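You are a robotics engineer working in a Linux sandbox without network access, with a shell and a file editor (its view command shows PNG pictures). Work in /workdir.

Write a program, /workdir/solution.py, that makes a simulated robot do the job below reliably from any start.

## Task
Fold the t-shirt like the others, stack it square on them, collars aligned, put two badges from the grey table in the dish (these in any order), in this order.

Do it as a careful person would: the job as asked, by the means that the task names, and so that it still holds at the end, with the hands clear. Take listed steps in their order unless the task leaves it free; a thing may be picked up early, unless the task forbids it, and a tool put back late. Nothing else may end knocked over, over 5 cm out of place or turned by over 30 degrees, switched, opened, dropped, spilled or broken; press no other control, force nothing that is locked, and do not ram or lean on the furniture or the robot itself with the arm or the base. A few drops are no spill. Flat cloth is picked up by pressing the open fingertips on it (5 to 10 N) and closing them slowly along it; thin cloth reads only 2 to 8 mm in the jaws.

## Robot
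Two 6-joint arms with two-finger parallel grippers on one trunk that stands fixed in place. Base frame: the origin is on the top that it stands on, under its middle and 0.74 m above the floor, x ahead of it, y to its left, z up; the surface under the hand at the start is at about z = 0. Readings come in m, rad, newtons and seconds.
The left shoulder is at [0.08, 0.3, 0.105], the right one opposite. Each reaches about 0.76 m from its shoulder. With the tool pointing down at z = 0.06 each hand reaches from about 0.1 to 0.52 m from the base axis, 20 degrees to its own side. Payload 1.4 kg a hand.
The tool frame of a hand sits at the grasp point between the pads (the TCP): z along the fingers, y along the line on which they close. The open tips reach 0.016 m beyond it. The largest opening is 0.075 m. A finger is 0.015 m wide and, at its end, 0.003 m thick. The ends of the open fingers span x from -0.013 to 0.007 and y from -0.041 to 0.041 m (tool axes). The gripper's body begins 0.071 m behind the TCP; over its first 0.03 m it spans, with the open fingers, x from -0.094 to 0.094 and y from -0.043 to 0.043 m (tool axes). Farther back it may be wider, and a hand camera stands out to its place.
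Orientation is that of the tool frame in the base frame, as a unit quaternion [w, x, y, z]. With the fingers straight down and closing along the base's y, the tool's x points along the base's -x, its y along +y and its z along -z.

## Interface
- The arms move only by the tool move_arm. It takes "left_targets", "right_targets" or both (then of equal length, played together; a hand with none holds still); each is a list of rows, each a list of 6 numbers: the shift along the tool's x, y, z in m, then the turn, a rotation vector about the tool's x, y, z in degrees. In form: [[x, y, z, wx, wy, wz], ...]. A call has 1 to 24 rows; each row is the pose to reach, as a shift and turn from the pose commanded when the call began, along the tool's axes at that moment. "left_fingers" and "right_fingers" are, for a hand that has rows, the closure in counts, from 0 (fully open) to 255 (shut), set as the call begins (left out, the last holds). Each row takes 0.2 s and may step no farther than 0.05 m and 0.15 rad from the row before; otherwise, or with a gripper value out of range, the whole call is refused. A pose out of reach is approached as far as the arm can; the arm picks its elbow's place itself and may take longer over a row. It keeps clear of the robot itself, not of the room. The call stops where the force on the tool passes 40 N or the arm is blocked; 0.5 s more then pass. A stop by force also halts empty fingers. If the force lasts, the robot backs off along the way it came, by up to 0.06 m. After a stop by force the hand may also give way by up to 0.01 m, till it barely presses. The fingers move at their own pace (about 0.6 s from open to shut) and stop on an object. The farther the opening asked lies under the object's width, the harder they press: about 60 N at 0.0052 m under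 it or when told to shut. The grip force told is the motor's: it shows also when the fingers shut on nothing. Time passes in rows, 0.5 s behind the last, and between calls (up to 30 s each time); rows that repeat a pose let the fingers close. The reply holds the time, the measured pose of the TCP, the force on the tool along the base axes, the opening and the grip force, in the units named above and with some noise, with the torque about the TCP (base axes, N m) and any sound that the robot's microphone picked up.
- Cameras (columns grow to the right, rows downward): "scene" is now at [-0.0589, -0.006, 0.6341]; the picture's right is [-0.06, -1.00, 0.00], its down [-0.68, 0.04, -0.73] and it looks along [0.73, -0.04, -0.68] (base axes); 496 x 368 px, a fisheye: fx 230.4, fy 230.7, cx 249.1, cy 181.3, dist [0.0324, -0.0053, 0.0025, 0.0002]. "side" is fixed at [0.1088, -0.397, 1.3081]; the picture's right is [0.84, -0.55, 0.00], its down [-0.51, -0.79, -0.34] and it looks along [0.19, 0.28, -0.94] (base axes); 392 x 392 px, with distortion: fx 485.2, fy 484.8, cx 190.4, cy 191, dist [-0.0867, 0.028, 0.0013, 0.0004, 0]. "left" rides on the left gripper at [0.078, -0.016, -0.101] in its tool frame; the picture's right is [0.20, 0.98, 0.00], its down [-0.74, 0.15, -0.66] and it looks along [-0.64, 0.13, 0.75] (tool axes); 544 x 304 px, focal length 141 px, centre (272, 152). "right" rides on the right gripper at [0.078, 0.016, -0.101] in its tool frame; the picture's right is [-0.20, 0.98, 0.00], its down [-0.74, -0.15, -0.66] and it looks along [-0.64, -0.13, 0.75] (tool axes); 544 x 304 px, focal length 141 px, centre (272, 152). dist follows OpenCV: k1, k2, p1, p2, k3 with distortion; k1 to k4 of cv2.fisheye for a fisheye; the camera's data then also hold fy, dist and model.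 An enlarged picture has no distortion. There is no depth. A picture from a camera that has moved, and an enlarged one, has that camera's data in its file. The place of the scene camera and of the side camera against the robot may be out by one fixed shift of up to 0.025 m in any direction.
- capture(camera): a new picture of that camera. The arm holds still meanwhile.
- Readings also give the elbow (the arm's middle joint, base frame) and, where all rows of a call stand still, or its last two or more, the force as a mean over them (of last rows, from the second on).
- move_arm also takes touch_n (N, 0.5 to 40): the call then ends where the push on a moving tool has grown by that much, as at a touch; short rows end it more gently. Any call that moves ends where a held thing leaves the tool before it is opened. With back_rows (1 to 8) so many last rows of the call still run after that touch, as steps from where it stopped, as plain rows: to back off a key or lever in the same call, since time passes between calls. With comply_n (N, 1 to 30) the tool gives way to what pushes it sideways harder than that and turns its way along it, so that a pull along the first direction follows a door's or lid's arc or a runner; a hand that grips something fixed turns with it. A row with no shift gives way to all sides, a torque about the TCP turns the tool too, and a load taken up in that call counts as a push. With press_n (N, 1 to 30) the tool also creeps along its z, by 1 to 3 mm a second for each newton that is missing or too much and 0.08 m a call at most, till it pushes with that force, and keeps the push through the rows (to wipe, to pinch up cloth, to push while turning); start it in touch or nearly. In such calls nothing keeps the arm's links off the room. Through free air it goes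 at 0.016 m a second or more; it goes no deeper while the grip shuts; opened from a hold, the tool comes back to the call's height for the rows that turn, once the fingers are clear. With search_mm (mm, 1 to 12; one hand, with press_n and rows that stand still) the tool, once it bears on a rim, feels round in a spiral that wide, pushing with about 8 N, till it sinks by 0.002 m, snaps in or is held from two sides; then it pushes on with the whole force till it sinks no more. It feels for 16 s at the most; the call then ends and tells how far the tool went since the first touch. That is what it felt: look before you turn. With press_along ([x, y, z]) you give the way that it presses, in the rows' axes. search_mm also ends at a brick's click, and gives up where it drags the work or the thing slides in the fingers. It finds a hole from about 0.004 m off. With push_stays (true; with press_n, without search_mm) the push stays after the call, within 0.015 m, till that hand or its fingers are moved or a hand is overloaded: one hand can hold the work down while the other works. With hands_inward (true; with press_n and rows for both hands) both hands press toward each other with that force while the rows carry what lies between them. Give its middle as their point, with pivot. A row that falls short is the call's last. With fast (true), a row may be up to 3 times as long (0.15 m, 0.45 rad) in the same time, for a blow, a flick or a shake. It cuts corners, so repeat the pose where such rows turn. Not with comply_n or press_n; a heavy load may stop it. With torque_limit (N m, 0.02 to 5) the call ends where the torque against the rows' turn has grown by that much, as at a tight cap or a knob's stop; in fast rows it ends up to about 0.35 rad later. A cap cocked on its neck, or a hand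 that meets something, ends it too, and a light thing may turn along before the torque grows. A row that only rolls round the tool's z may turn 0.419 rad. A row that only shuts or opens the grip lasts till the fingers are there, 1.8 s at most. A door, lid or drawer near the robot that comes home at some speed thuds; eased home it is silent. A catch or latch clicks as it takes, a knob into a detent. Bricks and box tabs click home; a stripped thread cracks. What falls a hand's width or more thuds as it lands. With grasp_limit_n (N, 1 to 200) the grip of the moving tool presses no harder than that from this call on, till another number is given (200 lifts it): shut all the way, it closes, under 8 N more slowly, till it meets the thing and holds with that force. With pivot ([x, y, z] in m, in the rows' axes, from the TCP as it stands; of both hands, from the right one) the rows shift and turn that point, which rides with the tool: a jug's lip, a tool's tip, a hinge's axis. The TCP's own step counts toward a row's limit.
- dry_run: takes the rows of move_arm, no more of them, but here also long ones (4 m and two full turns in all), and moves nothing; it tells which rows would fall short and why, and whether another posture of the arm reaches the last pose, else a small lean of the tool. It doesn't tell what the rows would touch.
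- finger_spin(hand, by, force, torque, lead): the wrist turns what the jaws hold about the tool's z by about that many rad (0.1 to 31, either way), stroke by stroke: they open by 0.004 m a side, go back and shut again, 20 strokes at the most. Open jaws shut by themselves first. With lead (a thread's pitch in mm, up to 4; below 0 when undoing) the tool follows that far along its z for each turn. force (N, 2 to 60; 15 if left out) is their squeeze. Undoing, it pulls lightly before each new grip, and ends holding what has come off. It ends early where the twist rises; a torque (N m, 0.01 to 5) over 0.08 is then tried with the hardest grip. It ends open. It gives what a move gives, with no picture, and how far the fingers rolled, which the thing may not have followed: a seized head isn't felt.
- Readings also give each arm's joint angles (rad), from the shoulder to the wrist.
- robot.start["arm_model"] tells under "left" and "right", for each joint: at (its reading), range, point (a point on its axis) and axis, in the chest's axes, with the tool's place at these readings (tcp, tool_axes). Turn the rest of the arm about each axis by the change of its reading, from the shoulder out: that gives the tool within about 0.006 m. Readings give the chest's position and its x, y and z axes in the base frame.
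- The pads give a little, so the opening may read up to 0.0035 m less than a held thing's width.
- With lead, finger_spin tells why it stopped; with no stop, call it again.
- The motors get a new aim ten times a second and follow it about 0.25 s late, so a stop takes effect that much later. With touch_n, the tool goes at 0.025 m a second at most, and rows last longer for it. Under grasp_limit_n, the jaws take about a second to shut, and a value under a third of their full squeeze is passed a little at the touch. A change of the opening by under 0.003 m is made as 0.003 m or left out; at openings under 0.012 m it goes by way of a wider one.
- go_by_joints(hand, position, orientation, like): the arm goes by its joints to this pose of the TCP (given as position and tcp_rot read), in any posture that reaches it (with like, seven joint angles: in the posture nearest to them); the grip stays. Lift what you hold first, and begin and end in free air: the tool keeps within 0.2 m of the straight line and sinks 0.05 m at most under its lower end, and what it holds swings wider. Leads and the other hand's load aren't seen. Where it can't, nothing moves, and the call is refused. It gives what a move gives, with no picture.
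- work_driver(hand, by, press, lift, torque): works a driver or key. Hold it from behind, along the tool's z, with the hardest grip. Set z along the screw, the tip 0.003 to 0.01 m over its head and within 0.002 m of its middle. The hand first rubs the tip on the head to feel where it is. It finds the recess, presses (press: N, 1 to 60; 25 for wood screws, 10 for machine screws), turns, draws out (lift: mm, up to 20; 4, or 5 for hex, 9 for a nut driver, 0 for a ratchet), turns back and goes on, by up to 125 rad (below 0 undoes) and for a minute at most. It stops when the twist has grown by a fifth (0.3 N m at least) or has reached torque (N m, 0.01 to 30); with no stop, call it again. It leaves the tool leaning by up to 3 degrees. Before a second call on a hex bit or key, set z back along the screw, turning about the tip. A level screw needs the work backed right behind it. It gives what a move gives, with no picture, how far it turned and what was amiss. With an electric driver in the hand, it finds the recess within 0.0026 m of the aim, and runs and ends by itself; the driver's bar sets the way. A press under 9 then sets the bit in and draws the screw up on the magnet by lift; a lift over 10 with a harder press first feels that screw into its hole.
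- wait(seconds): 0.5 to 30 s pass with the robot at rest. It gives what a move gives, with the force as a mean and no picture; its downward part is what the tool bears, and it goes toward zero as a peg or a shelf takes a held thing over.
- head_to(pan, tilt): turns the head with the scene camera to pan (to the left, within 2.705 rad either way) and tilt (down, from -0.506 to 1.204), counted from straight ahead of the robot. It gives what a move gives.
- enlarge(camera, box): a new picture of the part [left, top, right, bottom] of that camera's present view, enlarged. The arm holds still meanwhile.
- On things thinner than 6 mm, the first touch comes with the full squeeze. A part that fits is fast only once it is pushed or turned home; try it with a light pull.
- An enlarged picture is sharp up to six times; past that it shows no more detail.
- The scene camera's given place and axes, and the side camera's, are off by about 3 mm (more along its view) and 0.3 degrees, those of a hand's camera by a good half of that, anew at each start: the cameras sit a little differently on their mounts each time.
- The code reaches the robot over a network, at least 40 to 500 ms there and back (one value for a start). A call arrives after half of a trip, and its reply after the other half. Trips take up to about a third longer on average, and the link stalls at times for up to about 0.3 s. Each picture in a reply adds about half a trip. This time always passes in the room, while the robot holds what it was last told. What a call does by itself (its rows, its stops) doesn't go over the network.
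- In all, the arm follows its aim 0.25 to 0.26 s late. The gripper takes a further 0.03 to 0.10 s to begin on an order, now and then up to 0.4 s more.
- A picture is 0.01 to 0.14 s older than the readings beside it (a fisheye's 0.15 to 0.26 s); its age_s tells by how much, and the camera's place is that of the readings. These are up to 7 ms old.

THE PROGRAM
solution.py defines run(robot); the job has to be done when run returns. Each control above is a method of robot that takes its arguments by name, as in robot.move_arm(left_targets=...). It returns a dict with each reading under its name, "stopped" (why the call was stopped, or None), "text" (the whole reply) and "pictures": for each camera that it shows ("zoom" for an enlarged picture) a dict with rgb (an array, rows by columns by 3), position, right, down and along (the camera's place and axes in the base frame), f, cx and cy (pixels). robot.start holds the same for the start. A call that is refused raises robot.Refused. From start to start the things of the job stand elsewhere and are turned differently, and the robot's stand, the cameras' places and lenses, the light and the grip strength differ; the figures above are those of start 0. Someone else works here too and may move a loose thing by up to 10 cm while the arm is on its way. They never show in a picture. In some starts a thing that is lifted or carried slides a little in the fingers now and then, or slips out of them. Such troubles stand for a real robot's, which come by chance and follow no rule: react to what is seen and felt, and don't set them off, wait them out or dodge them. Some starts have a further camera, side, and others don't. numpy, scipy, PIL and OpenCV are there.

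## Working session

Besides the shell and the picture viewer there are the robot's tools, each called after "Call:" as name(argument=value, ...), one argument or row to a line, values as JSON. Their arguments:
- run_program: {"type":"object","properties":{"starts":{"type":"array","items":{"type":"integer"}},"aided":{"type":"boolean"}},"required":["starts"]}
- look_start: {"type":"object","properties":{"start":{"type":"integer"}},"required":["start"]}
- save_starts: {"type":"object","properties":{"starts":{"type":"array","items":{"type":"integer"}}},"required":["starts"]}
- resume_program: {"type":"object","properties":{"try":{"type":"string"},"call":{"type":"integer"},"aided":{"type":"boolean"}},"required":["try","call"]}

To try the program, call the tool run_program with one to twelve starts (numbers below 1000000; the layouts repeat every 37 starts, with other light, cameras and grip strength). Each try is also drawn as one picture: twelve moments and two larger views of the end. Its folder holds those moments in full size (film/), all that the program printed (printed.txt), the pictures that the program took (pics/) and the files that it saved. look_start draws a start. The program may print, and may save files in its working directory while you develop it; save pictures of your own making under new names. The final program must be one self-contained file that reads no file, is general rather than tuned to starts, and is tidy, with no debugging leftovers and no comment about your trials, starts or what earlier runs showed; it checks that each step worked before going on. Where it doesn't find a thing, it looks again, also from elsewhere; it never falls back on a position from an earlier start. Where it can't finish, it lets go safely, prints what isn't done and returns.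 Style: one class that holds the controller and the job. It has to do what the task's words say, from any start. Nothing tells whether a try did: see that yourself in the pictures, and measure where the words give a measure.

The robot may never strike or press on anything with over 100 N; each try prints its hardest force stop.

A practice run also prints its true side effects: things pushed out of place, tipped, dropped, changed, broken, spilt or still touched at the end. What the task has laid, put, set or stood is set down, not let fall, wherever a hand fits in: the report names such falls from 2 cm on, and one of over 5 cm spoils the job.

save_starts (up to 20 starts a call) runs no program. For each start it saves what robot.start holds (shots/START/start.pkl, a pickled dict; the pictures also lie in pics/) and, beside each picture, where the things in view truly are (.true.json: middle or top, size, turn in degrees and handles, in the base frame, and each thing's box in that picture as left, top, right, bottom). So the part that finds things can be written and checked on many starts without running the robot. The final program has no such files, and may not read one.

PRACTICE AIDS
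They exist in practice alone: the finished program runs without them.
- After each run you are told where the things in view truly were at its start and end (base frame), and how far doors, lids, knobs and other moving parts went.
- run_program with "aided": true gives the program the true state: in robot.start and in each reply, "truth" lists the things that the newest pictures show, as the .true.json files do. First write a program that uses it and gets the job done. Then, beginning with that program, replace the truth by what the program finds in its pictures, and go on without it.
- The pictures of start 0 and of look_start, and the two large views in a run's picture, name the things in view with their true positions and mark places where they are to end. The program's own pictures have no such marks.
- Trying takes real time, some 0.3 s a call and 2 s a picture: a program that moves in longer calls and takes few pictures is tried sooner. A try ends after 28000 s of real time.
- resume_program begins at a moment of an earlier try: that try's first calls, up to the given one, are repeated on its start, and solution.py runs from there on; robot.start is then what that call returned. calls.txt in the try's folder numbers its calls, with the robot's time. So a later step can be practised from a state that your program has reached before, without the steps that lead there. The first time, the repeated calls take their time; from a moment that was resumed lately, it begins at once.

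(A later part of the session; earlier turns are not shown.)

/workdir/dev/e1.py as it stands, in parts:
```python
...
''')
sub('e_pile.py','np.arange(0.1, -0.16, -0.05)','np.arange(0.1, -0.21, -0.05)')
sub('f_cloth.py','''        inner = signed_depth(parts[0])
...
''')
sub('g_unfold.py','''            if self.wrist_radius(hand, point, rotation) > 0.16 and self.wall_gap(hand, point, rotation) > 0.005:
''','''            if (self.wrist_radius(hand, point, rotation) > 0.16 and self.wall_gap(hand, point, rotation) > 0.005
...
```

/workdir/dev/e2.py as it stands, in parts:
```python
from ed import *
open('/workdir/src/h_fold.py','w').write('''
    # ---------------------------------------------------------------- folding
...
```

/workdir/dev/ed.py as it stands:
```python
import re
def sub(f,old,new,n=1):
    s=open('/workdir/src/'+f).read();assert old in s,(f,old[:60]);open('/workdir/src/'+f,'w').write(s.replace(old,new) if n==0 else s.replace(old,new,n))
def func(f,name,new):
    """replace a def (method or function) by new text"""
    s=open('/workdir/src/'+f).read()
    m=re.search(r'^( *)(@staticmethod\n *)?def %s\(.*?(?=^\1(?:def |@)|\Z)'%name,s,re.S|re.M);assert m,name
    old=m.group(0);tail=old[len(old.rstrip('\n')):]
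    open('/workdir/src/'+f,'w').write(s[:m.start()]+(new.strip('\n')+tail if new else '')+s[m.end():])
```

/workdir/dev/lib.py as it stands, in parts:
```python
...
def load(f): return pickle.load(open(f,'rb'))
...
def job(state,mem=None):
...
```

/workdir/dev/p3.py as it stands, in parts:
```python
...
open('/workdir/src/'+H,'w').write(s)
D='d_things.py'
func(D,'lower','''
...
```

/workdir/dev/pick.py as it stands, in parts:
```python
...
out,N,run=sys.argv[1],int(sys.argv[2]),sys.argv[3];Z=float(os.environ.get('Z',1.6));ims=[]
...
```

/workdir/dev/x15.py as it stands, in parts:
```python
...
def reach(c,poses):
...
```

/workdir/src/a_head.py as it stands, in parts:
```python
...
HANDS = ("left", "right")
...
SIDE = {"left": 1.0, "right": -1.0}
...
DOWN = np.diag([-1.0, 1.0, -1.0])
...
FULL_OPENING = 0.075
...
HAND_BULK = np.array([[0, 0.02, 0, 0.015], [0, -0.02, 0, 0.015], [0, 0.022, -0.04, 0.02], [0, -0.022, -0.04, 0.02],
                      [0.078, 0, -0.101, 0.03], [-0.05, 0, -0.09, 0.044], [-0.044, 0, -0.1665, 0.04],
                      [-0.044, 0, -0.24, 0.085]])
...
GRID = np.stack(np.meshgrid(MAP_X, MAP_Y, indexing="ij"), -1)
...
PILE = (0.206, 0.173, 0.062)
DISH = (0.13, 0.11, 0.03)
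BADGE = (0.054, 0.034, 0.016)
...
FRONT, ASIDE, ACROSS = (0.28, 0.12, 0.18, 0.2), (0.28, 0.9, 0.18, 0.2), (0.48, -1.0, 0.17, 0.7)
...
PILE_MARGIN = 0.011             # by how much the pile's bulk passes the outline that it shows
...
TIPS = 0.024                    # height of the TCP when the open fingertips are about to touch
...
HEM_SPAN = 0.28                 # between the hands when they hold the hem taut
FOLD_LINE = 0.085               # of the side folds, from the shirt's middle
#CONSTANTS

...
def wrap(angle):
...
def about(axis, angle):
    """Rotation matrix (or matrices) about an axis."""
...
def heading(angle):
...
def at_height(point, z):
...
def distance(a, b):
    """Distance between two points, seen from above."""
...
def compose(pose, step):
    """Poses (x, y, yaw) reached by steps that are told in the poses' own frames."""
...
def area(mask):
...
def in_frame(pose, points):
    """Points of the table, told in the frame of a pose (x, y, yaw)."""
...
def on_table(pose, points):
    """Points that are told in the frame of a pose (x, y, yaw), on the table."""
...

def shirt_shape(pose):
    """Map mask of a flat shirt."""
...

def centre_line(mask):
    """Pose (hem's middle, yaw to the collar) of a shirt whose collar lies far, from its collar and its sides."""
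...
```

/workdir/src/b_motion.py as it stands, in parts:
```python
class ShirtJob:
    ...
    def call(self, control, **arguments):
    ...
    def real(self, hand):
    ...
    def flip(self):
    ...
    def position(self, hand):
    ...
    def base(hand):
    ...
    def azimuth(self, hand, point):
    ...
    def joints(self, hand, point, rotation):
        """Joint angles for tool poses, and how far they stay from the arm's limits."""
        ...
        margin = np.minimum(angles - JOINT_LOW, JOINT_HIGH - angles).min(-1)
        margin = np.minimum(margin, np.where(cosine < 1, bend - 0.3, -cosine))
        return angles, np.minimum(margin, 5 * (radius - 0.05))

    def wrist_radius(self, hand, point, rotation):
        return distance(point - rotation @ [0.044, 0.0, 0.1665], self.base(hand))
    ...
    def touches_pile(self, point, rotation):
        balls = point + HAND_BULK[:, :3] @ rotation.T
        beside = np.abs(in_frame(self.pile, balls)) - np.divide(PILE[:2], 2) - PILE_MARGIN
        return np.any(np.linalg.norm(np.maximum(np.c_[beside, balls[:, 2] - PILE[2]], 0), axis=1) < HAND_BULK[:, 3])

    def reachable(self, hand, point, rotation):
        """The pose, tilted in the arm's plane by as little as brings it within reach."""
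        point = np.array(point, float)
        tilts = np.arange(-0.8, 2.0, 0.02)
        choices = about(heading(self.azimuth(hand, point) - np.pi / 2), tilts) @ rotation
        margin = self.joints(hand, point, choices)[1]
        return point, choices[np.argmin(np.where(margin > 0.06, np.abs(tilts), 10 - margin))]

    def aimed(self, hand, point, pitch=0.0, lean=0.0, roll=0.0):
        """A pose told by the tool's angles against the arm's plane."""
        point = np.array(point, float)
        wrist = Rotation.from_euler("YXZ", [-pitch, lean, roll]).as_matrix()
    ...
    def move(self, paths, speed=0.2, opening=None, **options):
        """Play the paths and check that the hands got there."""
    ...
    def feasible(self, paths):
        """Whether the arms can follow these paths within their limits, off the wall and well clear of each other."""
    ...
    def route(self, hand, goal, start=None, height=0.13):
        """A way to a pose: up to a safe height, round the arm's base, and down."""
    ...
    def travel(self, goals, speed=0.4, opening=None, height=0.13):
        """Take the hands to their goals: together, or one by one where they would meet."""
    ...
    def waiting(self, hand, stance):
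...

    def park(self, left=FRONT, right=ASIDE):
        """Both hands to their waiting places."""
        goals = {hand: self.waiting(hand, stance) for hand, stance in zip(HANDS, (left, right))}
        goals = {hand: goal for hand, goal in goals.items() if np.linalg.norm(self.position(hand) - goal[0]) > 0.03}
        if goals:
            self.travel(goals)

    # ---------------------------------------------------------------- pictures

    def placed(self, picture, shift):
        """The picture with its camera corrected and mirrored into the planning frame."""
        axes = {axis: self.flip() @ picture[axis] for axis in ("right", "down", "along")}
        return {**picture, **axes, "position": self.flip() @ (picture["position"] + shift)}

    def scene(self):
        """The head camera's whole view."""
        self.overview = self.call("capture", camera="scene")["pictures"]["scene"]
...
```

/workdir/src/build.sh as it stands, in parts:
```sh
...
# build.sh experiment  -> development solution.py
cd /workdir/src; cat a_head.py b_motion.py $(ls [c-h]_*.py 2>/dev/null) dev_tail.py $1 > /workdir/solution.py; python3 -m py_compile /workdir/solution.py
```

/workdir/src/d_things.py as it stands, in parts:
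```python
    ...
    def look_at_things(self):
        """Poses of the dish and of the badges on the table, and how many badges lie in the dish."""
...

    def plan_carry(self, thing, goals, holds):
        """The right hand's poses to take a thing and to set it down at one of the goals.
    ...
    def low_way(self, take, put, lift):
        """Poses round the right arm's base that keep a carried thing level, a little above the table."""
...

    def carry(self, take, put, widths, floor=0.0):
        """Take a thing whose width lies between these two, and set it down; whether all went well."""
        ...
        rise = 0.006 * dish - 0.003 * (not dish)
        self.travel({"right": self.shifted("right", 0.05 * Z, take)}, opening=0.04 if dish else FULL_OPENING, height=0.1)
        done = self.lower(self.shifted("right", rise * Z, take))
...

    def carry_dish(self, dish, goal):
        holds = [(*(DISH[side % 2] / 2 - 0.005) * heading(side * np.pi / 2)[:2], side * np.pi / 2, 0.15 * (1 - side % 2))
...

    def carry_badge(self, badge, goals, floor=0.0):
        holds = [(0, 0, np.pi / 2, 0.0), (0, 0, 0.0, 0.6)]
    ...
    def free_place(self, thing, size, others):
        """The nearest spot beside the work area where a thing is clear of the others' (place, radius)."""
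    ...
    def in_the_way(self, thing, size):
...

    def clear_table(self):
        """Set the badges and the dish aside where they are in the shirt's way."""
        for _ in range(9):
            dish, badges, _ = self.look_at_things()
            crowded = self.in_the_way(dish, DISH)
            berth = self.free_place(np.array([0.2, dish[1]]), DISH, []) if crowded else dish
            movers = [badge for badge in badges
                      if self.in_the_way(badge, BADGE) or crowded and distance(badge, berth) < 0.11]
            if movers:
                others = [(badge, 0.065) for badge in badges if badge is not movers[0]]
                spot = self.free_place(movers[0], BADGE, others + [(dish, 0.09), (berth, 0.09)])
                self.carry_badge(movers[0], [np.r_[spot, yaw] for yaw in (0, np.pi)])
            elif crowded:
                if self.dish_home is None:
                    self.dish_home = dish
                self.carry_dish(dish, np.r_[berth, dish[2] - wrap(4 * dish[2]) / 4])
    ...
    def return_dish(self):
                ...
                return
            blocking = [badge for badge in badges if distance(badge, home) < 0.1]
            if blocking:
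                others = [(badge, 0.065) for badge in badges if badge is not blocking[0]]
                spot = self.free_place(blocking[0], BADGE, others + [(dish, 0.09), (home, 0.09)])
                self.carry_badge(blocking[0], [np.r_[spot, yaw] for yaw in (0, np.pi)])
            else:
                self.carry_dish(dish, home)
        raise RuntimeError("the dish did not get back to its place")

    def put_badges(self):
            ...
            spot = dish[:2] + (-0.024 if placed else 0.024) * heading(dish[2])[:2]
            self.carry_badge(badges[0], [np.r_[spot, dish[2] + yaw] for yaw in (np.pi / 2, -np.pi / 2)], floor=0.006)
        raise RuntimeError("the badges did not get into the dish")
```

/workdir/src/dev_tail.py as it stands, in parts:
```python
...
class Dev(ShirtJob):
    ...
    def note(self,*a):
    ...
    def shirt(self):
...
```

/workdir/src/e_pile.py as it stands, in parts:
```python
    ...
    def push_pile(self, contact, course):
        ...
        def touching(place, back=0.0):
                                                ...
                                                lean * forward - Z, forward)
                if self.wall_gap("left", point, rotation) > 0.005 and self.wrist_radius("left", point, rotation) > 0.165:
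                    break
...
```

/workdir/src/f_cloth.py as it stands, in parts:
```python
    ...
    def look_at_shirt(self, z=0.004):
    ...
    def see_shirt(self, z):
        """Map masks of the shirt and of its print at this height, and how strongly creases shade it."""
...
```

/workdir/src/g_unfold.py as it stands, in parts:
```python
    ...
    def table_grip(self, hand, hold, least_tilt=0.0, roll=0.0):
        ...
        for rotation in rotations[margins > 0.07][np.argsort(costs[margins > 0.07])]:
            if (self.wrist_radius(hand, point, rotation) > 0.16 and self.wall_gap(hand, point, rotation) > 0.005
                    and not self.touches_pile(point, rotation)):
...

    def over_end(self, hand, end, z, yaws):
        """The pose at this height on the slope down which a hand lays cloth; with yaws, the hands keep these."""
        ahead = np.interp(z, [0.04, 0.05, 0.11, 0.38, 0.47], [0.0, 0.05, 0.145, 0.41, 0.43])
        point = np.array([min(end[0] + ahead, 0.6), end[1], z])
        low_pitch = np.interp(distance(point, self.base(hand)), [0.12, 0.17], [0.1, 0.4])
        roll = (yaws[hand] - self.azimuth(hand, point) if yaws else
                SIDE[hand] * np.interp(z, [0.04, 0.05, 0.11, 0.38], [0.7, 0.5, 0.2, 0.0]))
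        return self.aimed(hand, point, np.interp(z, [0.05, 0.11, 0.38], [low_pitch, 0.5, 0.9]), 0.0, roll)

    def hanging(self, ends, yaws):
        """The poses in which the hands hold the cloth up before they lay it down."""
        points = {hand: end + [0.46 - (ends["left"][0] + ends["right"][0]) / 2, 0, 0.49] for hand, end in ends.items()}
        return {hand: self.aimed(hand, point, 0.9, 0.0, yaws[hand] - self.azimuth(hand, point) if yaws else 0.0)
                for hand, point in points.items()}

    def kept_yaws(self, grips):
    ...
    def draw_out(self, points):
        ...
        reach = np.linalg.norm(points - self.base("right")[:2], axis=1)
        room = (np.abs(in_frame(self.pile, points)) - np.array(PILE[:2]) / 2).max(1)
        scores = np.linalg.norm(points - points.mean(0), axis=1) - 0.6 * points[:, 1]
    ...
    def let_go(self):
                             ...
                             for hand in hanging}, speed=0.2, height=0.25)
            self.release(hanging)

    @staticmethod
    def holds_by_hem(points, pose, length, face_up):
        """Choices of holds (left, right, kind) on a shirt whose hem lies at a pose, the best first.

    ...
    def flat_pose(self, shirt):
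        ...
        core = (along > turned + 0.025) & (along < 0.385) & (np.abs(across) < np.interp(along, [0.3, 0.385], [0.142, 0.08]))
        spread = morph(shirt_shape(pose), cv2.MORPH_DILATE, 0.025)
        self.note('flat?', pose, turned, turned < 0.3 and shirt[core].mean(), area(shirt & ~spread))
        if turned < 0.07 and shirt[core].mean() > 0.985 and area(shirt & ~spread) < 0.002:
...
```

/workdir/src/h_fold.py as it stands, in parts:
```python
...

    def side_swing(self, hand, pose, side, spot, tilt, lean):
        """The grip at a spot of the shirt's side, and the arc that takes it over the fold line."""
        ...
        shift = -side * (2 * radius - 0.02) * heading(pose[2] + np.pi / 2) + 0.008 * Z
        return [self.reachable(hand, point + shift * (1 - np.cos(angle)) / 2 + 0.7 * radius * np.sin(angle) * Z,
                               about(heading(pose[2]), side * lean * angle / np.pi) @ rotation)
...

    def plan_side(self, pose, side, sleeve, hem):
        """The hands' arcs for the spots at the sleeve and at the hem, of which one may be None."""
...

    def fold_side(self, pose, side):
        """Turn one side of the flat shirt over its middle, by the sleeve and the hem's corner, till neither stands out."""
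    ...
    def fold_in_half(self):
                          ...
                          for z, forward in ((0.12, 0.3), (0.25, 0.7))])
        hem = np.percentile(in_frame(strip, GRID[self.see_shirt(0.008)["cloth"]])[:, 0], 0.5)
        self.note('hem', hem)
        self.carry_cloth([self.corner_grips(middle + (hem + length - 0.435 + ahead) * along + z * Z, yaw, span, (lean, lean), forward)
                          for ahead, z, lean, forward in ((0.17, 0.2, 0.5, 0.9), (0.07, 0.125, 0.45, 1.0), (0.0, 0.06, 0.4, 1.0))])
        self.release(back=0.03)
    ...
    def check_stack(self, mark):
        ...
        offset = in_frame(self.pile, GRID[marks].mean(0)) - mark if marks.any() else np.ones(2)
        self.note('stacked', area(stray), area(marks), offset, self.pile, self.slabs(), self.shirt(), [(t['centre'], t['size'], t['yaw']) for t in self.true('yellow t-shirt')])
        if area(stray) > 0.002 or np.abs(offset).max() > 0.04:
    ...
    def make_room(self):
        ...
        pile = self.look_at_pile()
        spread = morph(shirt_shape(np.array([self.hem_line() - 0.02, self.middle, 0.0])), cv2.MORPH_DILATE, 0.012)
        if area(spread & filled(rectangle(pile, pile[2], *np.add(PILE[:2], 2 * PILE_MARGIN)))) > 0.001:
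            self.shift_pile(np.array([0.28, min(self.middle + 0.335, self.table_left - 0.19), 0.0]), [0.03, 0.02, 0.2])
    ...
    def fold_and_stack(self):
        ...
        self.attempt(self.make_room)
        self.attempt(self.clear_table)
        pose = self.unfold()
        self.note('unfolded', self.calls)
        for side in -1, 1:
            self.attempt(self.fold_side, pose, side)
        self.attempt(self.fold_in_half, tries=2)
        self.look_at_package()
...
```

View /workdir/v/a.jpg

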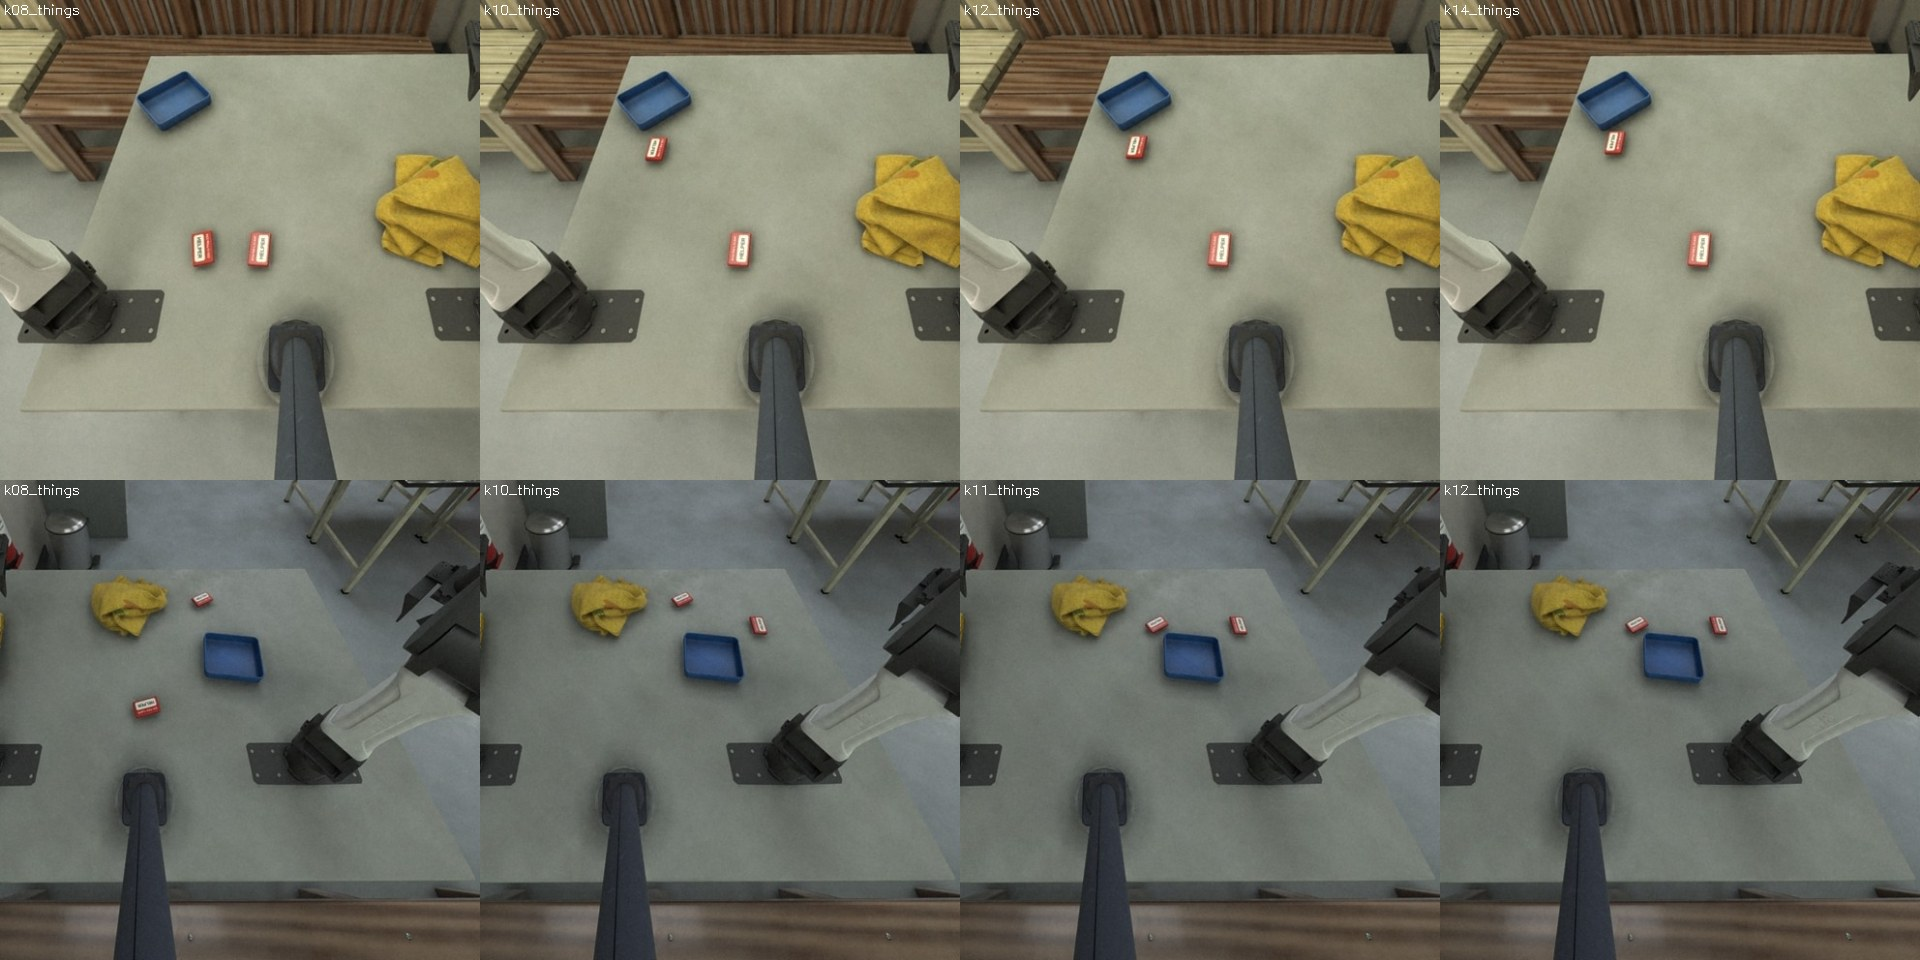

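```bash
cd /workdir/dev; cat > p6.py <<'EOF'
from ed import *
# ---- kinematics
sub('b_motion.py','''        margin = np.minimum(margin, np.where(cosine < 1, bend - 0.3, -cosine))
''','''        least_bend = np.interp(point[..., 2], [0.2, 0.4], [0.3, 0.55])
        margin = np.minimum(margin, np.where(cosine < 1, bend - least_bend, -cosine))
''')
func('b_motion.py','wrist_radius','''
    def off_base(self, hand, point, rotation):
        """Whether the wrist and the camera stay clear of the arm's own base."""
        camera, wrist = (distance(point + rotation @ HAND_BULK[part, :3], self.base(hand)) for part in (4, 6))
        return wrist > 0.162 and camera > 0.1
''')
func('b_motion.py','reachable','''
    def reachable(self, hand, point, rotation):
        """The pose, rolled and then tilted in the arm's plane by as little as brings it within reach."""
        point = np.array(point, float)
        roll = self.joints(hand, point, rotation)[0][5]
        rotation = rotation @ about(Z, np.clip(roll, -1.97, 1.97) - roll)
        tilts = np.arange(-0.8, 2.0, 0.02)
        choices = about(heading(self.azimuth(hand, point) - np.pi / 2), tilts) @ rotation
        margin = self.joints(hand, point, choices)[1]
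        return point, choices[np.argmin(np.where(margin > 0.06, np.abs(tilts), 10 - margin))]
''')
func('b_motion.py','park','''
    def park(self, left=FRONT, right=ASIDE):
        """Both hands to their waiting places."""
        goals = {hand: self.waiting(hand, stance) for hand, stance in zip(HANDS, (left, right))}
        goals = {hand: goal for hand, goal in goals.items() if np.linalg.norm(self.position(hand) - goal[0]) > 0.03}
        if goals:
            self.travel(goals)

    def unlock(self, hand):
        """Bring an arm whose elbow has snapped through back to its usual posture."""
        if self.state[self.real(hand) + "_joint angles"][3] < 0.35:
            point, rotation = self.waiting(hand, FRONT)
            x, y, z, w = Rotation.from_matrix(self.flip() @ rotation @ self.flip()).as_quat().tolist()
            self.call("go_by_joints", hand=self.real(hand), position=(self.flip() @ point).tolist(),
                      orientation=[w, x, y, z], like=[0.0, 0.0, 0.0, 1.57, 1.34, 1.57, 0.0])
''')
sub('e_pile.py','self.wrist_radius("left", point, rotation) > 0.165','self.off_base("left", point, rotation)')
sub('g_unfold.py','self.wrist_radius(hand, point, rotation) > 0.16 and','self.off_base(hand, point, rotation) and')
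func('g_unfold.py','over_end','''
    def over_end(self, hand, end, z, yaws):
        """The pose at this height on the slope down which a hand lays cloth; with yaws, the hands keep these."""
        ahead = np.interp(z, [0.04, 0.05, 0.11, 0.38, 0.47], [0.0, 0.05, 0.145, 0.41, 0.43])
        point = np.array([min(end[0] + ahead, 0.6), end[1], z])
        low_pitch = np.interp(distance(point, self.base(hand)), [0.12, 0.2], [-0.1, 0.4])
        pitch = np.interp(z, [0.05, 0.11, 0.38], [low_pitch, 0.5, 0.9])
        roll = (yaws[hand] - self.azimuth(hand, point) if yaws else
                SIDE[hand] * np.interp(z, [0.04, 0.05, 0.11, 0.38], [0.7, 0.5, 0.2, 0.0]))
        for twist in sorted(np.arange(-10, 11) * 0.1, key=abs):
            pose = self.aimed(hand, point, pitch, 0.0, roll + twist)
            if self.off_base(hand, *pose):
                break
        return pose
''')
sub('g_unfold.py','''            self.release(hanging)
''','''            self.release(hanging)
        for hand in HANDS:
            with contextlib.suppress(RuntimeError):
                self.unlock(hand)
''')
# ---- dish and badges
func('d_things.py','plan_carry','''
    def plan_carry(self, thing, goals, holds, others):
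        """The right hand's poses to take a thing and to set it down at one of the goals, and its opening.

        A hold is (x, y, closing direction, opening, cost) in the thing's own frame. The fingers keep off the
        other things' (pose, size).
        """
        choices = []
        for goal, (*hold, opening, cost) in itertools.product(goals, holds):
            grips = [compose(place, np.array(hold)) for place in (thing, goal)]
            fingers = on_table(grips[0], [[opening / 2 + 0.004, 0], [-opening / 2 - 0.004, 0]])
            room = min([box_distance(pose, size, fingers).min() for pose, size in others], default=1.0)
            for turn, tilt in itertools.product((0, np.pi), np.arange(-5, 6) * 0.125):
                poses = [(at_height(grip, TIPS), about(Z, grip[2] + turn - np.pi / 2) @ about(Y, tilt) @ DOWN)
                         for grip in grips]
                (first, first_margin), (last, last_margin) = (self.joints("right", *pose) for pose in poses)
                raised = min(self.joints("right", point + 0.04 * Z, rotation)[1] for point, rotation in poses)
                twist = wrap(goal[2] - thing[2]) - (last[0] - first[0]) - (first[5] - last[5])
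                if (min(first_margin, last_margin, raised) > 0.08 and abs(twist) < 2
                        and all(self.off_base("right", *pose) for pose in poses)):
                    strain = abs(tilt) + 0.05 * (abs(first[5]) + abs(last[5]))
                    choices.append((cost + strain + 100 * max(0.018 - room, 0), *poses, opening))
        for _, take, put, opening in sorted(choices, key=lambda choice: choice[0])[:12]:
            if self.feasible({"right": self.route("right", take) + self.low_way(take, put, 0.04) + [put]}):
                return take, put, opening
        raise RuntimeError("the hand cannot reach the thing and its place")
''')
sub('d_things.py','def carry(self, take, put, widths, floor=0.0):','def carry(self, take, put, opening, widths, floor=0.0):')
sub('d_things.py','opening=0.04 if dish else FULL_OPENING, height=0.1)','opening=opening, height=0.1)')
func('d_things.py','carry_dish','''
    def carry_dish(self, dish, goal, badges):
        if self.dish_home is None:
            self.dish_home = dish
        holds = [(*(DISH[side % 2] / 2 - 0.005) * heading(side * np.pi / 2)[:2], side * np.pi / 2, 0.04, 0.15 * (1 - side % 2))
                 for side in range(4)]
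        if self.carry(*self.plan_carry(dish, [goal], holds, [(badge, BADGE) for badge in badges]), (0.0003, 0.015)):
            self.dish_yaw = goal[2]
''')
func('d_things.py','carry_badge','''
    def carry_badge(self, badge, goals, dish, badges, floor=0.0):
        holds = [(0, 0, np.pi / 2, FULL_OPENING, 0.0), (0, 0, 0.0, FULL_OPENING, 0.6)]
        holds += [(along, 0, np.pi / 2, 0.054, 0.2 + 10 * abs(along)) for along in (0, 0.012, -0.012)]
        others = [(dish, DISH)] + [(other, BADGE) for other in badges if other is not badge]
        self.carry(*self.plan_carry(badge, goals, holds, others), (0.025, 0.066), floor)

    def set_aside(self, badge, dish, badges, berth):
        """Move a badge to a free place, off the dish's berth too; False if it lies at the best one already."""
        others = [(other, 0.065) for other in badges if other is not badge]
        spot = self.free_place(badge, BADGE, others + [(dish, 0.09), (berth, 0.09)])
        if distance(spot, badge) < 0.025:
            return False
        self.carry_badge(badge, [np.r_[spot, yaw] for yaw in (0, np.pi)], dish, badges)
        return True
''')
func('d_things.py','clear_table','''
    def clear_table(self):
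        """Set the dish and the badges aside where they are in the shirt's way."""
        for _ in range(9):
            dish, badges, _ = self.look_at_things()
            berth = self.free_place(np.array([0.2, dish[1]]), DISH, [])
            crowded = self.in_the_way(dish, DISH) and distance(dish, berth) > 0.03
            movers = [badge for badge in badges
                      if (distance(badge, berth) < 0.11 if crowded else self.in_the_way(badge, BADGE))]
            if not any(self.set_aside(badge, dish, badges, berth if crowded else dish) for badge in movers):
                if not crowded:
                    return
                self.carry_dish(dish, np.r_[berth, dish[2] - wrap(4 * dish[2]) / 4], badges)
        raise RuntimeError("the table could not be cleared")
''')
sub('d_things.py','''            blocking = [badge for badge in badges if distance(badge, home) < 0.1]
            if blocking:
                others = [(badge, 0.065) for badge in badges if badge is not blocking[0]]
                spot = self.free_place(blocking[0], BADGE, others + [(dish, 0.09), (home, 0.09)])
                self.carry_badge(blocking[0], [np.r_[spot, yaw] for yaw in (0, np.pi)])
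            else:
                self.carry_dish(dish, home)
''','''            if not any(self.set_aside(badge, dish, badges, home) for badge in badges if distance(badge, home) < 0.1):
                self.carry_dish(dish, home, badges)
''')
sub('d_things.py','''            self.carry_badge(badges[0], [np.r_[spot, dish[2] + yaw] for yaw in (np.pi / 2, -np.pi / 2)], floor=0.006)
''','''            goals = [np.r_[spot, dish[2] + yaw] for yaw in (np.pi / 2, -np.pi / 2)]
            self.carry_badge(badges[0], goals, dish, badges, floor=0.006)
''')
sub('a_head.py','''def shirt_shape(pose):''','''def box_distance(pose, size, points):
    """How far points lie outside a box at a pose (x, y, yaw), seen from above; negative within it."""
    beside = np.abs(in_frame(pose, points)) - np.divide(size[:2], 2)
    return np.linalg.norm(np.maximum(beside, 0), axis=-1) + np.minimum(beside.max(-1), 0)


def shirt_shape(pose):''')
sub('g_unfold.py','''room = (np.abs(in_frame(self.pile, points)) - np.array(PILE[:2]) / 2).max(1)''','room = box_distance(self.pile, PILE, points)')
sub('b_motion.py','''        beside = np.abs(in_frame(self.pile, balls)) - np.divide(PILE[:2], 2) - PILE_MARGIN
        return np.any(np.linalg.norm(np.maximum(np.c_[beside, balls[:, 2] - PILE[2]], 0), axis=1) < HAND_BULK[:, 3])
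''','''        beside = np.maximum([box_distance(self.pile, PILE, balls) - PILE_MARGIN, balls[:, 2] - PILE[2]], 0)
        return np.any(np.hypot(*beside) < HAND_BULK[:, 3])
''')
# ---- side folds
func('h_fold.py','side_swing','''
    def swing(self, hand, pose, spot, line, twist, lean):
        """The grip at a spot of the shirt's side, and the arc that takes it over a fold line."""
        side = SIDE[hand]
        hold = np.r_[on_table(pose, spot * [1, side]), pose[2] - side * twist + np.pi / 2]
        point, rotation = self.table_grip(hand, hold, 0.0, hold[2] - np.pi / 2 - self.azimuth(hand, hold))
        radius = max(spot[1] - line - GRIP_TAKES / 2, 0.015)
        shift = -side * 2 * radius * heading(pose[2] + np.pi / 2) + 0.006 * Z
        return [self.reachable(hand, point + shift * (1 - np.cos(angle)) / 2 + (0.6 * radius + 0.012) * np.sin(angle) * Z,
                               about(heading(pose[2]), side * lean * angle / np.pi) @ rotation)
                for angle in np.linspace(0, np.pi, 7)]
''')
func('h_fold.py','plan_side','''
    def turn_over(self, hand, pose, local, station, line):
        """Pinch the shirt's side at a station along it, or a little farther out, and turn it over a fold line."""
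        for farther, twist, lean in itertools.product((0.0, 0.02, 0.04), (0.0, 0.45), (0.4, 0.1)):
            edge = np.max(local[np.abs(local[:, 0] - station - farther) < 0.006, 1], initial=line)
            with contextlib.suppress(RuntimeError):
                arc = self.swing(hand, pose, np.array([station + farther, edge - 0.011]), line, twist, lean)
                if self.feasible({hand: self.route(hand, arc[0], height=0.12) + arc[1:]}):
                    self.note('turn', hand, station, edge, line, farther, twist, lean)
                    break
                self.note('no turn', farther, twist, lean, self.state['text'][-170:])
        else:
            raise RuntimeError("the hand cannot reach the shirt's side")
        self.pinch({hand: arc[0]}, opening=0.036)
        self.move({hand: arc[1:]}, speed=0.15)
        self.release([hand], back=0.025)
''')
func('h_fold.py','fold_side','''
    def fold_sides(self, pose):
        """Turn the sleeves and the sides of the flat shirt over its middle, till nothing stands out."""
        for _ in range(9):
            self.park(FRONT if self.table_left < 0.6 else FRONT)
            cloth = in_frame(pose, GRID[self.look_at_shirt()["cloth"]])
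            self.note('profile', [np.percentile(cloth[np.abs(cloth[:, 0] - u) < 0.01, 1], [1, 99]).round(3).tolist() for u in (0.05, 0.12, 0.2, 0.28, 0.36) if np.any(np.abs(cloth[:, 0] - u) < 0.01)], self.shirt(), self.calls)
            for (low, high), hand in itertools.product(((0.24, 0.45), (-0.05, 0.1), (0.1, 0.24)), HANDS[::-1]):
                local = cloth * [1, SIDE[hand]]
                beyond = local[(local[:, 1] > FOLD_LINE + 0.03) & (local[:, 0] > low) & (local[:, 0] < high)]
                if len(beyond) > 40:
                    station = (beyond[np.argmax(beyond @ [0.4, 1]), 0] - 0.004 if low > 0.2 else
                               beyond[:, 0].mean() if low > 0 else beyond[:, 0].min() + 0.028)
                    self.turn_over(hand, pose, local, station, FOLD_LINE + 0.008 * (hand == "right"))
                    break
            else:
                return
        raise RuntimeError("the shirt's sides do not stay folded")
''')
sub('h_fold.py','''        for side in -1, 1:
            self.attempt(self.fold_side, pose, side)
''','''        self.attempt(self.fold_sides, pose)
''')
sub('h_fold.py',"            self.park(FRONT if self.table_left < 0.6 else FRONT)\n","")
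sub('h_fold.py',"(t['centre'], t['size'], t['yaw'])","t['centre']")
sub('h_fold.py',"cv2.MORPH_DILATE, 0.012)\n        if area(spread","cv2.MORPH_DILATE, 0.025)\n        if area(spread")
sub('a_head.py','''FOLD_LINE = 0.085               # of the side folds, from the shirt's middle
''','''FOLD_LINE = 0.088               # of the side folds, from the shirt's middle
GRIP_TAKES = 0.028              # length of cloth that goes into a grip and the bend of a fold
''')
EOF
python3 p6.py; cat > res.py <<'EOF'
#!/usr/bin/env python3
# res.py run start k 'code' : build a solution that goes on from a kept moment
import sys,glob,pickle,subprocess,numpy as np
run,s,k,code=sys.argv[1:5]
mem=pickle.load(open(glob.glob('/workdir/runs/%s_start%s/k%02d_*.pkl'%(run,s,int(k)))[0],'rb'))[2]
mem={a:(b if not isinstance(b,np.generic) else b.item()) for a,b in mem.items() if a not in('overview','rounds','tries')}
open('/workdir/src/xr.py','w').write('from numpy import array\ndef run(robot):\n    c=Dev(robot);c.__dict__.update(%r);c.rounds=11;c.tries=1;c.scene()\n    try:\n%s\n    except RuntimeError as e: c.note("failed",e)\n'%(mem,'\n'.join('        '+l for l in code.split('\n'))))
subprocess.run(['/workdir/src/build.sh','xr.py'])
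EOF
../src/build.sh x4.py; python3 - <<'EOF'
from lib import *
st=load('/workdir/shots/0/start.pkl');c=job(st)
for roll in (2.3,-2.3,1.0):
    p=np.array([0.35,0.2,0.05]);R=S.about(S.Z,c.azimuth('left',p)+roll)@S.DOWN
    print(roll,c.joints('left',p,R)[0][5],c.joints('left',*c.reachable('left',p,R)))
EOF
ls ../runs/043_start34/k*shirt.pkl | head -5; grep -B6 unfolded ../runs/043_start34/log.txt | cut -c1-200
```

```text
2.3 -2.1822837169609604 (array([-0.19864768,  0.10394821,  2.01843316,  1.01921128,  1.57079633,
       -1.95430449]), np.float64(0.10469550752889223))
-2.3 2.18228371696096 (array([-0.46547126,  0.10394821,  2.01843316,  1.01921128,  1.57079633,
        1.95430449]), np.float64(0.10469550752889223))
1.0 -0.888448969402413 (array([-0.22050844,  0.26831618,  1.82083901,  1.05243746,  1.57079633,
       -0.88844897]), np.float64(0.4835625447024323))
../runs/043_start34/k08_shirt.pkl
../runs/043_start34/k09_shirt.pkl
../runs/043_start34/k12_shirt.pkl
../runs/043_start34/k14_shirt.pkl
../runs/043_start34/k15_shirt.pkl
[   72|  322| 57] sag 0.286 0.01 0.293
[   72|  323| 58] no end w 5: the arm would meet the robot's body; short by 0.018 m and 0.07 rad; no clear posture reaches the last pose from here; it does with the tool turned by [-0.192, 0.175, 0.0]
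[   72|  323| 59] no end 5: the arm would meet the robot's body; short by 0.008 m and 0.017 rad; no clear posture reaches the last pose from here; it does with the tool turned by [-0.262, 0.0, -0.052]
[   77|  351| 61] laid l p[0.18, 0.093, 0.03] f[0.5, -1.3, 0.1] gap0.0020 r p[0.182, -0.187, 0.032] f[3.9, 2.8, 2.9] gap0.0028
[   82|  368| 67] flat? [0.135, -0.035, -0.088] 0.017 1.0 0.001
[   82|  368| 67] seen 0.13 0.0 0.0 0.029999999329447746
[   82|  368| 67] unfolded 67
```

```bash
cd /workdir/dev; python3 res.py 043 34 14 "pose=c.flat_pose(c.look_at_shirt()['cloth'])[0]; c.fold_sides(pose); c.fold_in_half(); c.look_at_package()"; sed -n 64,70p ../runs/043_start34/calls.txt | cut -c1-150
```

```text
64 79.0 s move_arm
65 79.0 s dry_run
66 82.4 s move_arm
67 82.4 s enlarge
68 82.7 s enlarge
69 82.9 s dry_run
70 82.9 s dry_run
```

Call:
resume_program(
  try="043_start34",
  call=67,
  aided=true,
)

```text
start 34: the program ran to its end; ended at 150 s after 51 calls; force stops 0; side effects: none; picture: runs/044_start34/film.png
truly, at the start (base frame, m): yellow t-shirt middle [0.311, -0.186, 0.022], its own corners (two of the hem, then the upper outer ends) [[0.364, -0.17, 0.003], [0.306, -0.191, 0.002], [0.287, -0.12, 0.001], [0.338, -0.306, 0.002]], the middle of its top edge [0.26, -0.214, 0.002], 22% lying open; badge middle [0.397, -0.503, 0.008], turned 148.0 degrees; badge dish top [0.072, -0.529, 0.004], turned 22.0 degrees; badge middle [0.393, -0.348, 0.008], turned 13.0 degrees; dish middle [0.072, -0.529, 0.015], turned 22.0 degrees; folded yellow t-shirt middle [0.264, 0.234, 0.052], turned 90.0 degrees; folded yellow t-shirt middle [0.256, 0.229, 0.031], turned 91.0 degrees; folded yellow t-shirt middle [0.264, 0.237, 0.01],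 turned 89.0 degrees; fire extinguisher middle [0.801, 0.359, 0.07], turned 0.0 degrees
truly, at the end (base frame, m): yellow t-shirt middle [0.367, -0.053, 0.013], its own corners (two of the hem, then the upper outer ends) [[0.322, -0.153, 0.009], [0.363, 0.026, 0.013], [0.296, -0.056, 0.008], [0.356, -0.156, 0.01]], the middle of its top edge [0.231, -0.027, 0.004], 36% lying open; badge middle [0.397, -0.503, 0.008], turned 148.0 degrees; badge dish top [0.072, -0.529, 0.004], turned 22.0 degrees; badge middle [0.393, -0.348, 0.008], turned 13.0 degrees; folded yellow t-shirt middle [0.264, 0.234, 0.052], turned 90.0 degrees; folded yellow t-shirt middle [0.256, 0.229, 0.031], turned 91.0 degrees; folded yellow t-shirt middle [0.264, 0.237, 0.01], turned 89.0 degrees; dish middle [0.072, -0.529, 0.015], turned 22.0 degrees
```

```bash
cd /workdir/dev; d=$(ls -d ../runs/* | tail -1); echo $d; cut -c1-330 $d/log.txt; r=$(basename $d); Z=1.1 python3 pick.py a 6 ${r%_start*} $(ls $d/k*shirt.pkl | sed -E 's/.*start([0-9]+).*\/k([0-9]+)_.*/\1:\2/')
```

```text
../runs/044_start34
[   82|    2|  2] flat? [0.135, -0.038, -0.066] 0.017 1.0 0.001
[   82|    3|  3] profile [[-0.151, 0.147], [-0.147, 0.149], [-0.151, 0.152], [-0.167, 0.195], [-0.161, 0.231]] [[0.16, -0.2, 0.02], [0.18, 0.09, 0.0], [0.5, 0.17, 0.01], [0.47, -0.21, 0.0], [0.57, -0.08, -0.02]] 3
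[   82|    3|  4] turn right 0.331 0.181 0.096 0.0 0.0 0.4
[   89|   19|  8] pinch r p[0.453, -0.23, 0.019] f[-1.0, -1.2, 5.9] gap0.0020
[   96|   44| 14] profile [[-0.125, 0.147], [-0.122, 0.149], [-0.115, 0.152], [-0.107, 0.195], [-0.11, 0.231]] [[0.15, -0.14, 0.02], [0.18, 0.09, 0.0], [0.5, 0.17, 0.01], [0.48, -0.14, 0.04], [0.57, -0.08, -0.02]] 14
[   96|   44| 15] turn left 0.352 0.236 0.088 0.0 0.0 0.4
[  102|   63| 19] pinch l p[0.497, 0.163, 0.018] f[5.3, -2.3, 7.4] gap0.0028
[  110|   99| 25] profile [[-0.118, 0.097], [-0.116, 0.138], [-0.109, 0.114], [-0.102, 0.089], [-0.106, 0.099]] [[0.16, -0.13, 0.01], [0.23, 0.09, 0.0], [0.49, -0.08, 0.02], [0.49, -0.13, 0.04], [0.57, -0.06, -0.03]] 25
[  110|  100| 26] turn left 0.089 0.147 0.088 0.0 0.0 0.4
[  115|  120| 30] pinch l p[0.231, 0.087, 0.018] f[2.4, -1.5, 7.9] gap0.0026
[  122|  147| 36] profile [[-0.113, 0.094], [-0.114, 0.113], [-0.109, 0.114], [-0.102, 0.091], [-0.106, 0.098]] [[0.16, -0.13, 0.01], [0.23, 0.04, 0.02], [0.49, -0.08, 0.02], [0.49, -0.13, 0.04], [0.57, -0.06, -0.03]] 36
[  122|  148| 37] strip [0.358, -0.055, 0.0] -0.08 0.393 0.224 37
[  134|  200| 42] pinch l p[0.539, -0.005, 0.02] f[1.7, 0.4, 4.5] gap0.0043 r p[0.528, -0.135, 0.019] f[-4.6, -0.6, 2.0] gap0.0034
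[  136|  216| 44] hem -0.038
[  150|  286| 51] package [0.359, -0.055, 0.11] 0.242 0.245 0.908 0.005 [0.019, 0.013] 0.06499999761581421 [[0.32, -0.15, 0.01], [0.36, 0.03, 0.01], [0.3, -0.06, 0.01], [0.36, -0.16, 0.01], [0.23, -0.03, 0.0]] 51
[  150|  286| 51] failed the shirt is not folded neatly
```

View /workdir/v/a.jpg

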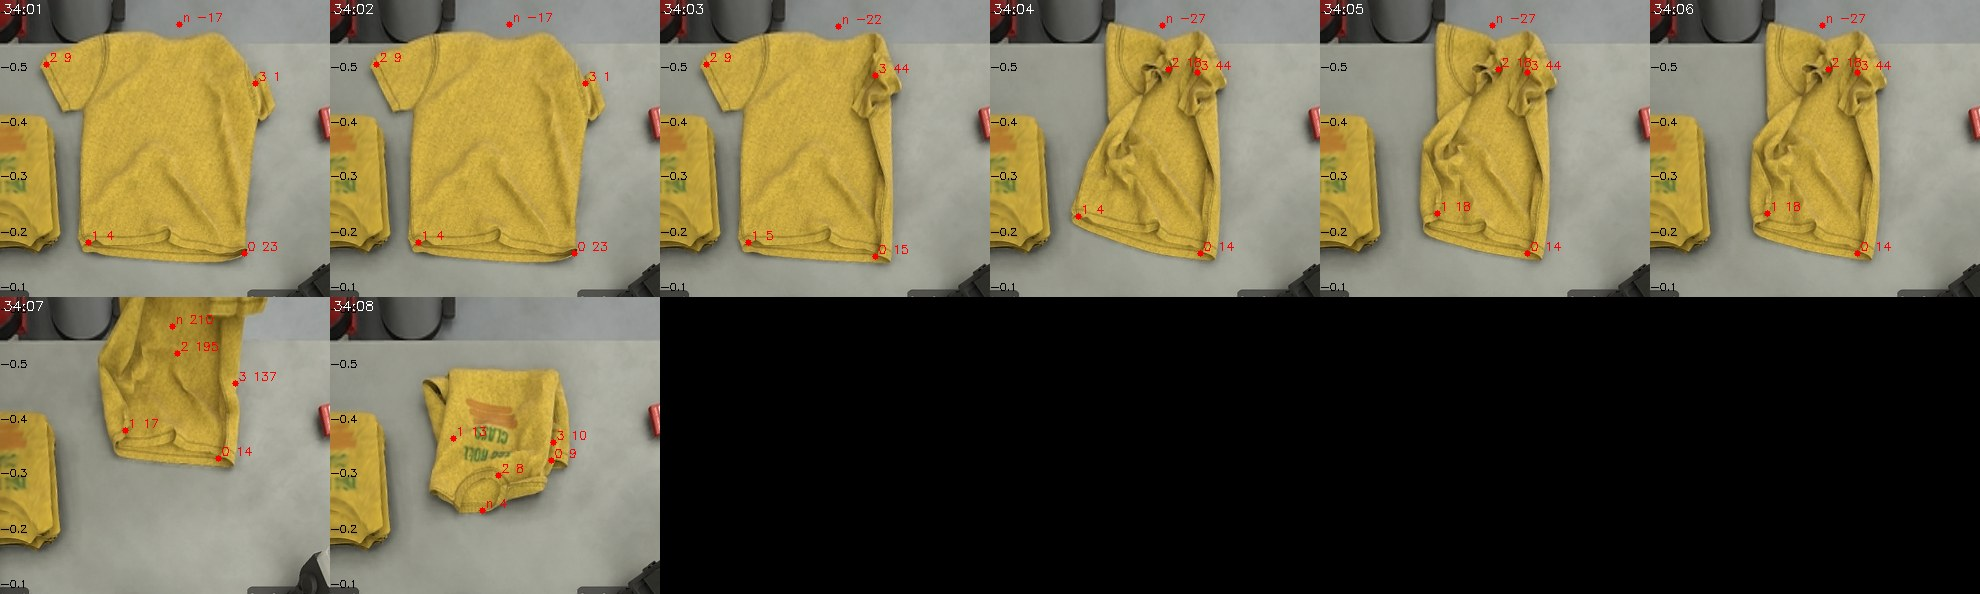

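```bash
cd /workdir/dev; cat > p7.py <<'EOF'
from ed import *
func('h_fold.py','swing','''
    def swing(self, hand, pose, spot, goal, twist, lean):
        """The grip at a spot of the shirt's side, and the arc that turns it over to a goal."""
        side = SIDE[hand]
        spot, goal = on_table(pose, np.array([spot, goal]) * [1, side])
        hold = np.r_[spot, pose[2] - side * twist + np.pi / 2]
        point, rotation = self.table_grip(hand, hold, 0.0, hold[2] - np.pi / 2 - self.azimuth(hand, hold))
        shift, rise = at_height(goal - spot, 0.006), 0.012 + 0.3 * distance(spot, goal)
        return [self.reachable(hand, point + shift * (1 - np.cos(angle)) / 2 + rise * np.sin(angle) * Z,
                               about(heading(pose[2]), side * lean * angle / np.pi) @ rotation)
                for angle in np.linspace(0, np.pi, 7)]
''')
func('h_fold.py','turn_over','''
    def turn_over(self, hand, pose, local, station):
        """Pinch the shirt's side at a station along it, or a little farther out, and turn it over the fold line.

        A sleeve keeps its distance from the hem's corner, so as not to drag that along.
        """
        corner = local[np.argmax(local @ [-1.5, 1])]
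        for farther, twist, lean in itertools.product((0.0, 0.02, 0.04), (0.0, 0.45), (0.4, 0.1)):
            along = station + farther
            spot = np.array([along, np.max(local[np.abs(local[:, 0] - along) < 0.006, 1], initial=0.1) - 0.011])
            across = min(2 * fold_line(along) + 0.008 - spot[1], spot[1] - 0.035)
            if along > 0.24:
                along = min(along, corner[0] + np.sqrt(max(distance(spot, corner) ** 2 - (across - corner[1]) ** 2, 0.04)))
            with contextlib.suppress(RuntimeError):
                arc = self.swing(hand, pose, spot, [along, across], twist, lean)
                if self.feasible({hand: self.route(hand, arc[0], height=0.12) + arc[1:]}):
                    self.note('turn', hand, spot, along, across, farther, twist, lean)
                    break
                self.note('no turn', farther, twist, lean, self.state['text'][-170:])
        else:
            raise RuntimeError("the hand cannot reach the shirt's side")
        self.pinch({hand: arc[0]}, opening=0.036)
        self.move({hand: arc[1:]}, speed=0.15)
        self.release([hand], back=0.025)
''')
func('h_fold.py','fold_sides','''
    def fold_sides(self, pose):
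        """Turn the sleeves, the hem's corners and the sides of the flat shirt over, till nothing stands out."""
        zones = list(itertools.product(((0.26, 0.45), (-0.05, 0.09), (0.09, 0.26)), HANDS[::-1]))
        for _ in range(10):
            cloth = in_frame(pose, GRID[self.look_at_shirt()["cloth"]])
            self.note('profile', [np.percentile(cloth[np.abs(cloth[:, 0] - u) < 0.01, 1], [1, 99]).round(3).tolist() for u in (0.05, 0.12, 0.2, 0.28, 0.36) if np.any(np.abs(cloth[:, 0] - u) < 0.01)], self.shirt(), self.calls)
            for index, ((low, high), hand) in enumerate(zones):
                local = cloth * [1, SIDE[hand]]
                beyond = local[(local[:, 1] > fold_line(local[:, 0]) + 0.016) & (local[:, 0] > low) & (local[:, 0] < high)]
                if len(beyond) > 40:
                    station = (beyond[np.argmax(beyond @ [0.4, 1]), 0] - 0.004 if low > 0.2 else
                               beyond[:, 0].mean() if low > 0 else beyond[:, 0].min() + 0.028)
                    self.turn_over(hand, pose, local, station)
                    zones = zones[index + 1:] + zones[:index + 1]
                    break
            else:
                return
        raise RuntimeError("the shirt's sides do not stay folded")
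''')
sub('a_head.py','''FOLD_LINE = 0.088               # of the side folds, from the shirt's middle
GRIP_TAKES = 0.028              # length of cloth that goes into a grip and the bend of a fold
''','')
sub('a_head.py','''def centre_line(mask):''','''def fold_line(along):
    """How far from the shirt's middle its sides are folded: less toward the hem, which is to lie hidden."""
    return np.interp(along, [0.0, 0.3], [0.08, 0.093])


def centre_line(mask):''')
sub('h_fold.py','''        hem = np.percentile(in_frame(strip, GRID[self.see_shirt(0.008)["cloth"]])[:, 0], 0.5)
        self.note('hem', hem)
        self.carry_cloth([self.corner_grips(middle + (hem + length - 0.435 + ahead) * along + z * Z, yaw, span, (lean, lean), forward)
''','''        lying = in_frame(strip, GRID[self.see_shirt(0.008)["cloth"]])
        hem = np.percentile(lying[:, 0], 0.5)
        aside = np.mean(np.percentile(lying[lying[:, 0] < hem + 0.07, 1], [2, 98]))
        self.note('hem', hem, aside)
        end = at_height(on_table(strip, [hem + length - 0.435, aside]), 0)
        self.carry_cloth([self.corner_grips(end + ahead * along + z * Z, yaw, span, (lean, lean), forward)
''')
EOF
python3 p7.py; python3 res.py 043 34 14 "pose=c.flat_pose(c.look_at_shirt()['cloth'])[0]; c.fold_sides(pose); c.fold_in_half(); c.look_at_package()"
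cat > last.sh <<'EOF'
#!/bin/bash
# last.sh [cols] [zoom]: log and top views of the newest try
cd /workdir/dev; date; d=$(ls -d ../runs/* | tail -1); echo $d; cut -c1-${W:-250} $d/log.txt; r=$(basename $d); Z=${2:-1.1} python3 pick.py a ${1:-6} ${r%_start*} $(ls $d/k*shirt.pkl | sed -E 's/.*start([0-9]+).*\/k([0-9]+)_.*/\1:\2/' | tail -n +${F:-2})
EOF
chmod +x last.sh
```

```text
(no output)
```

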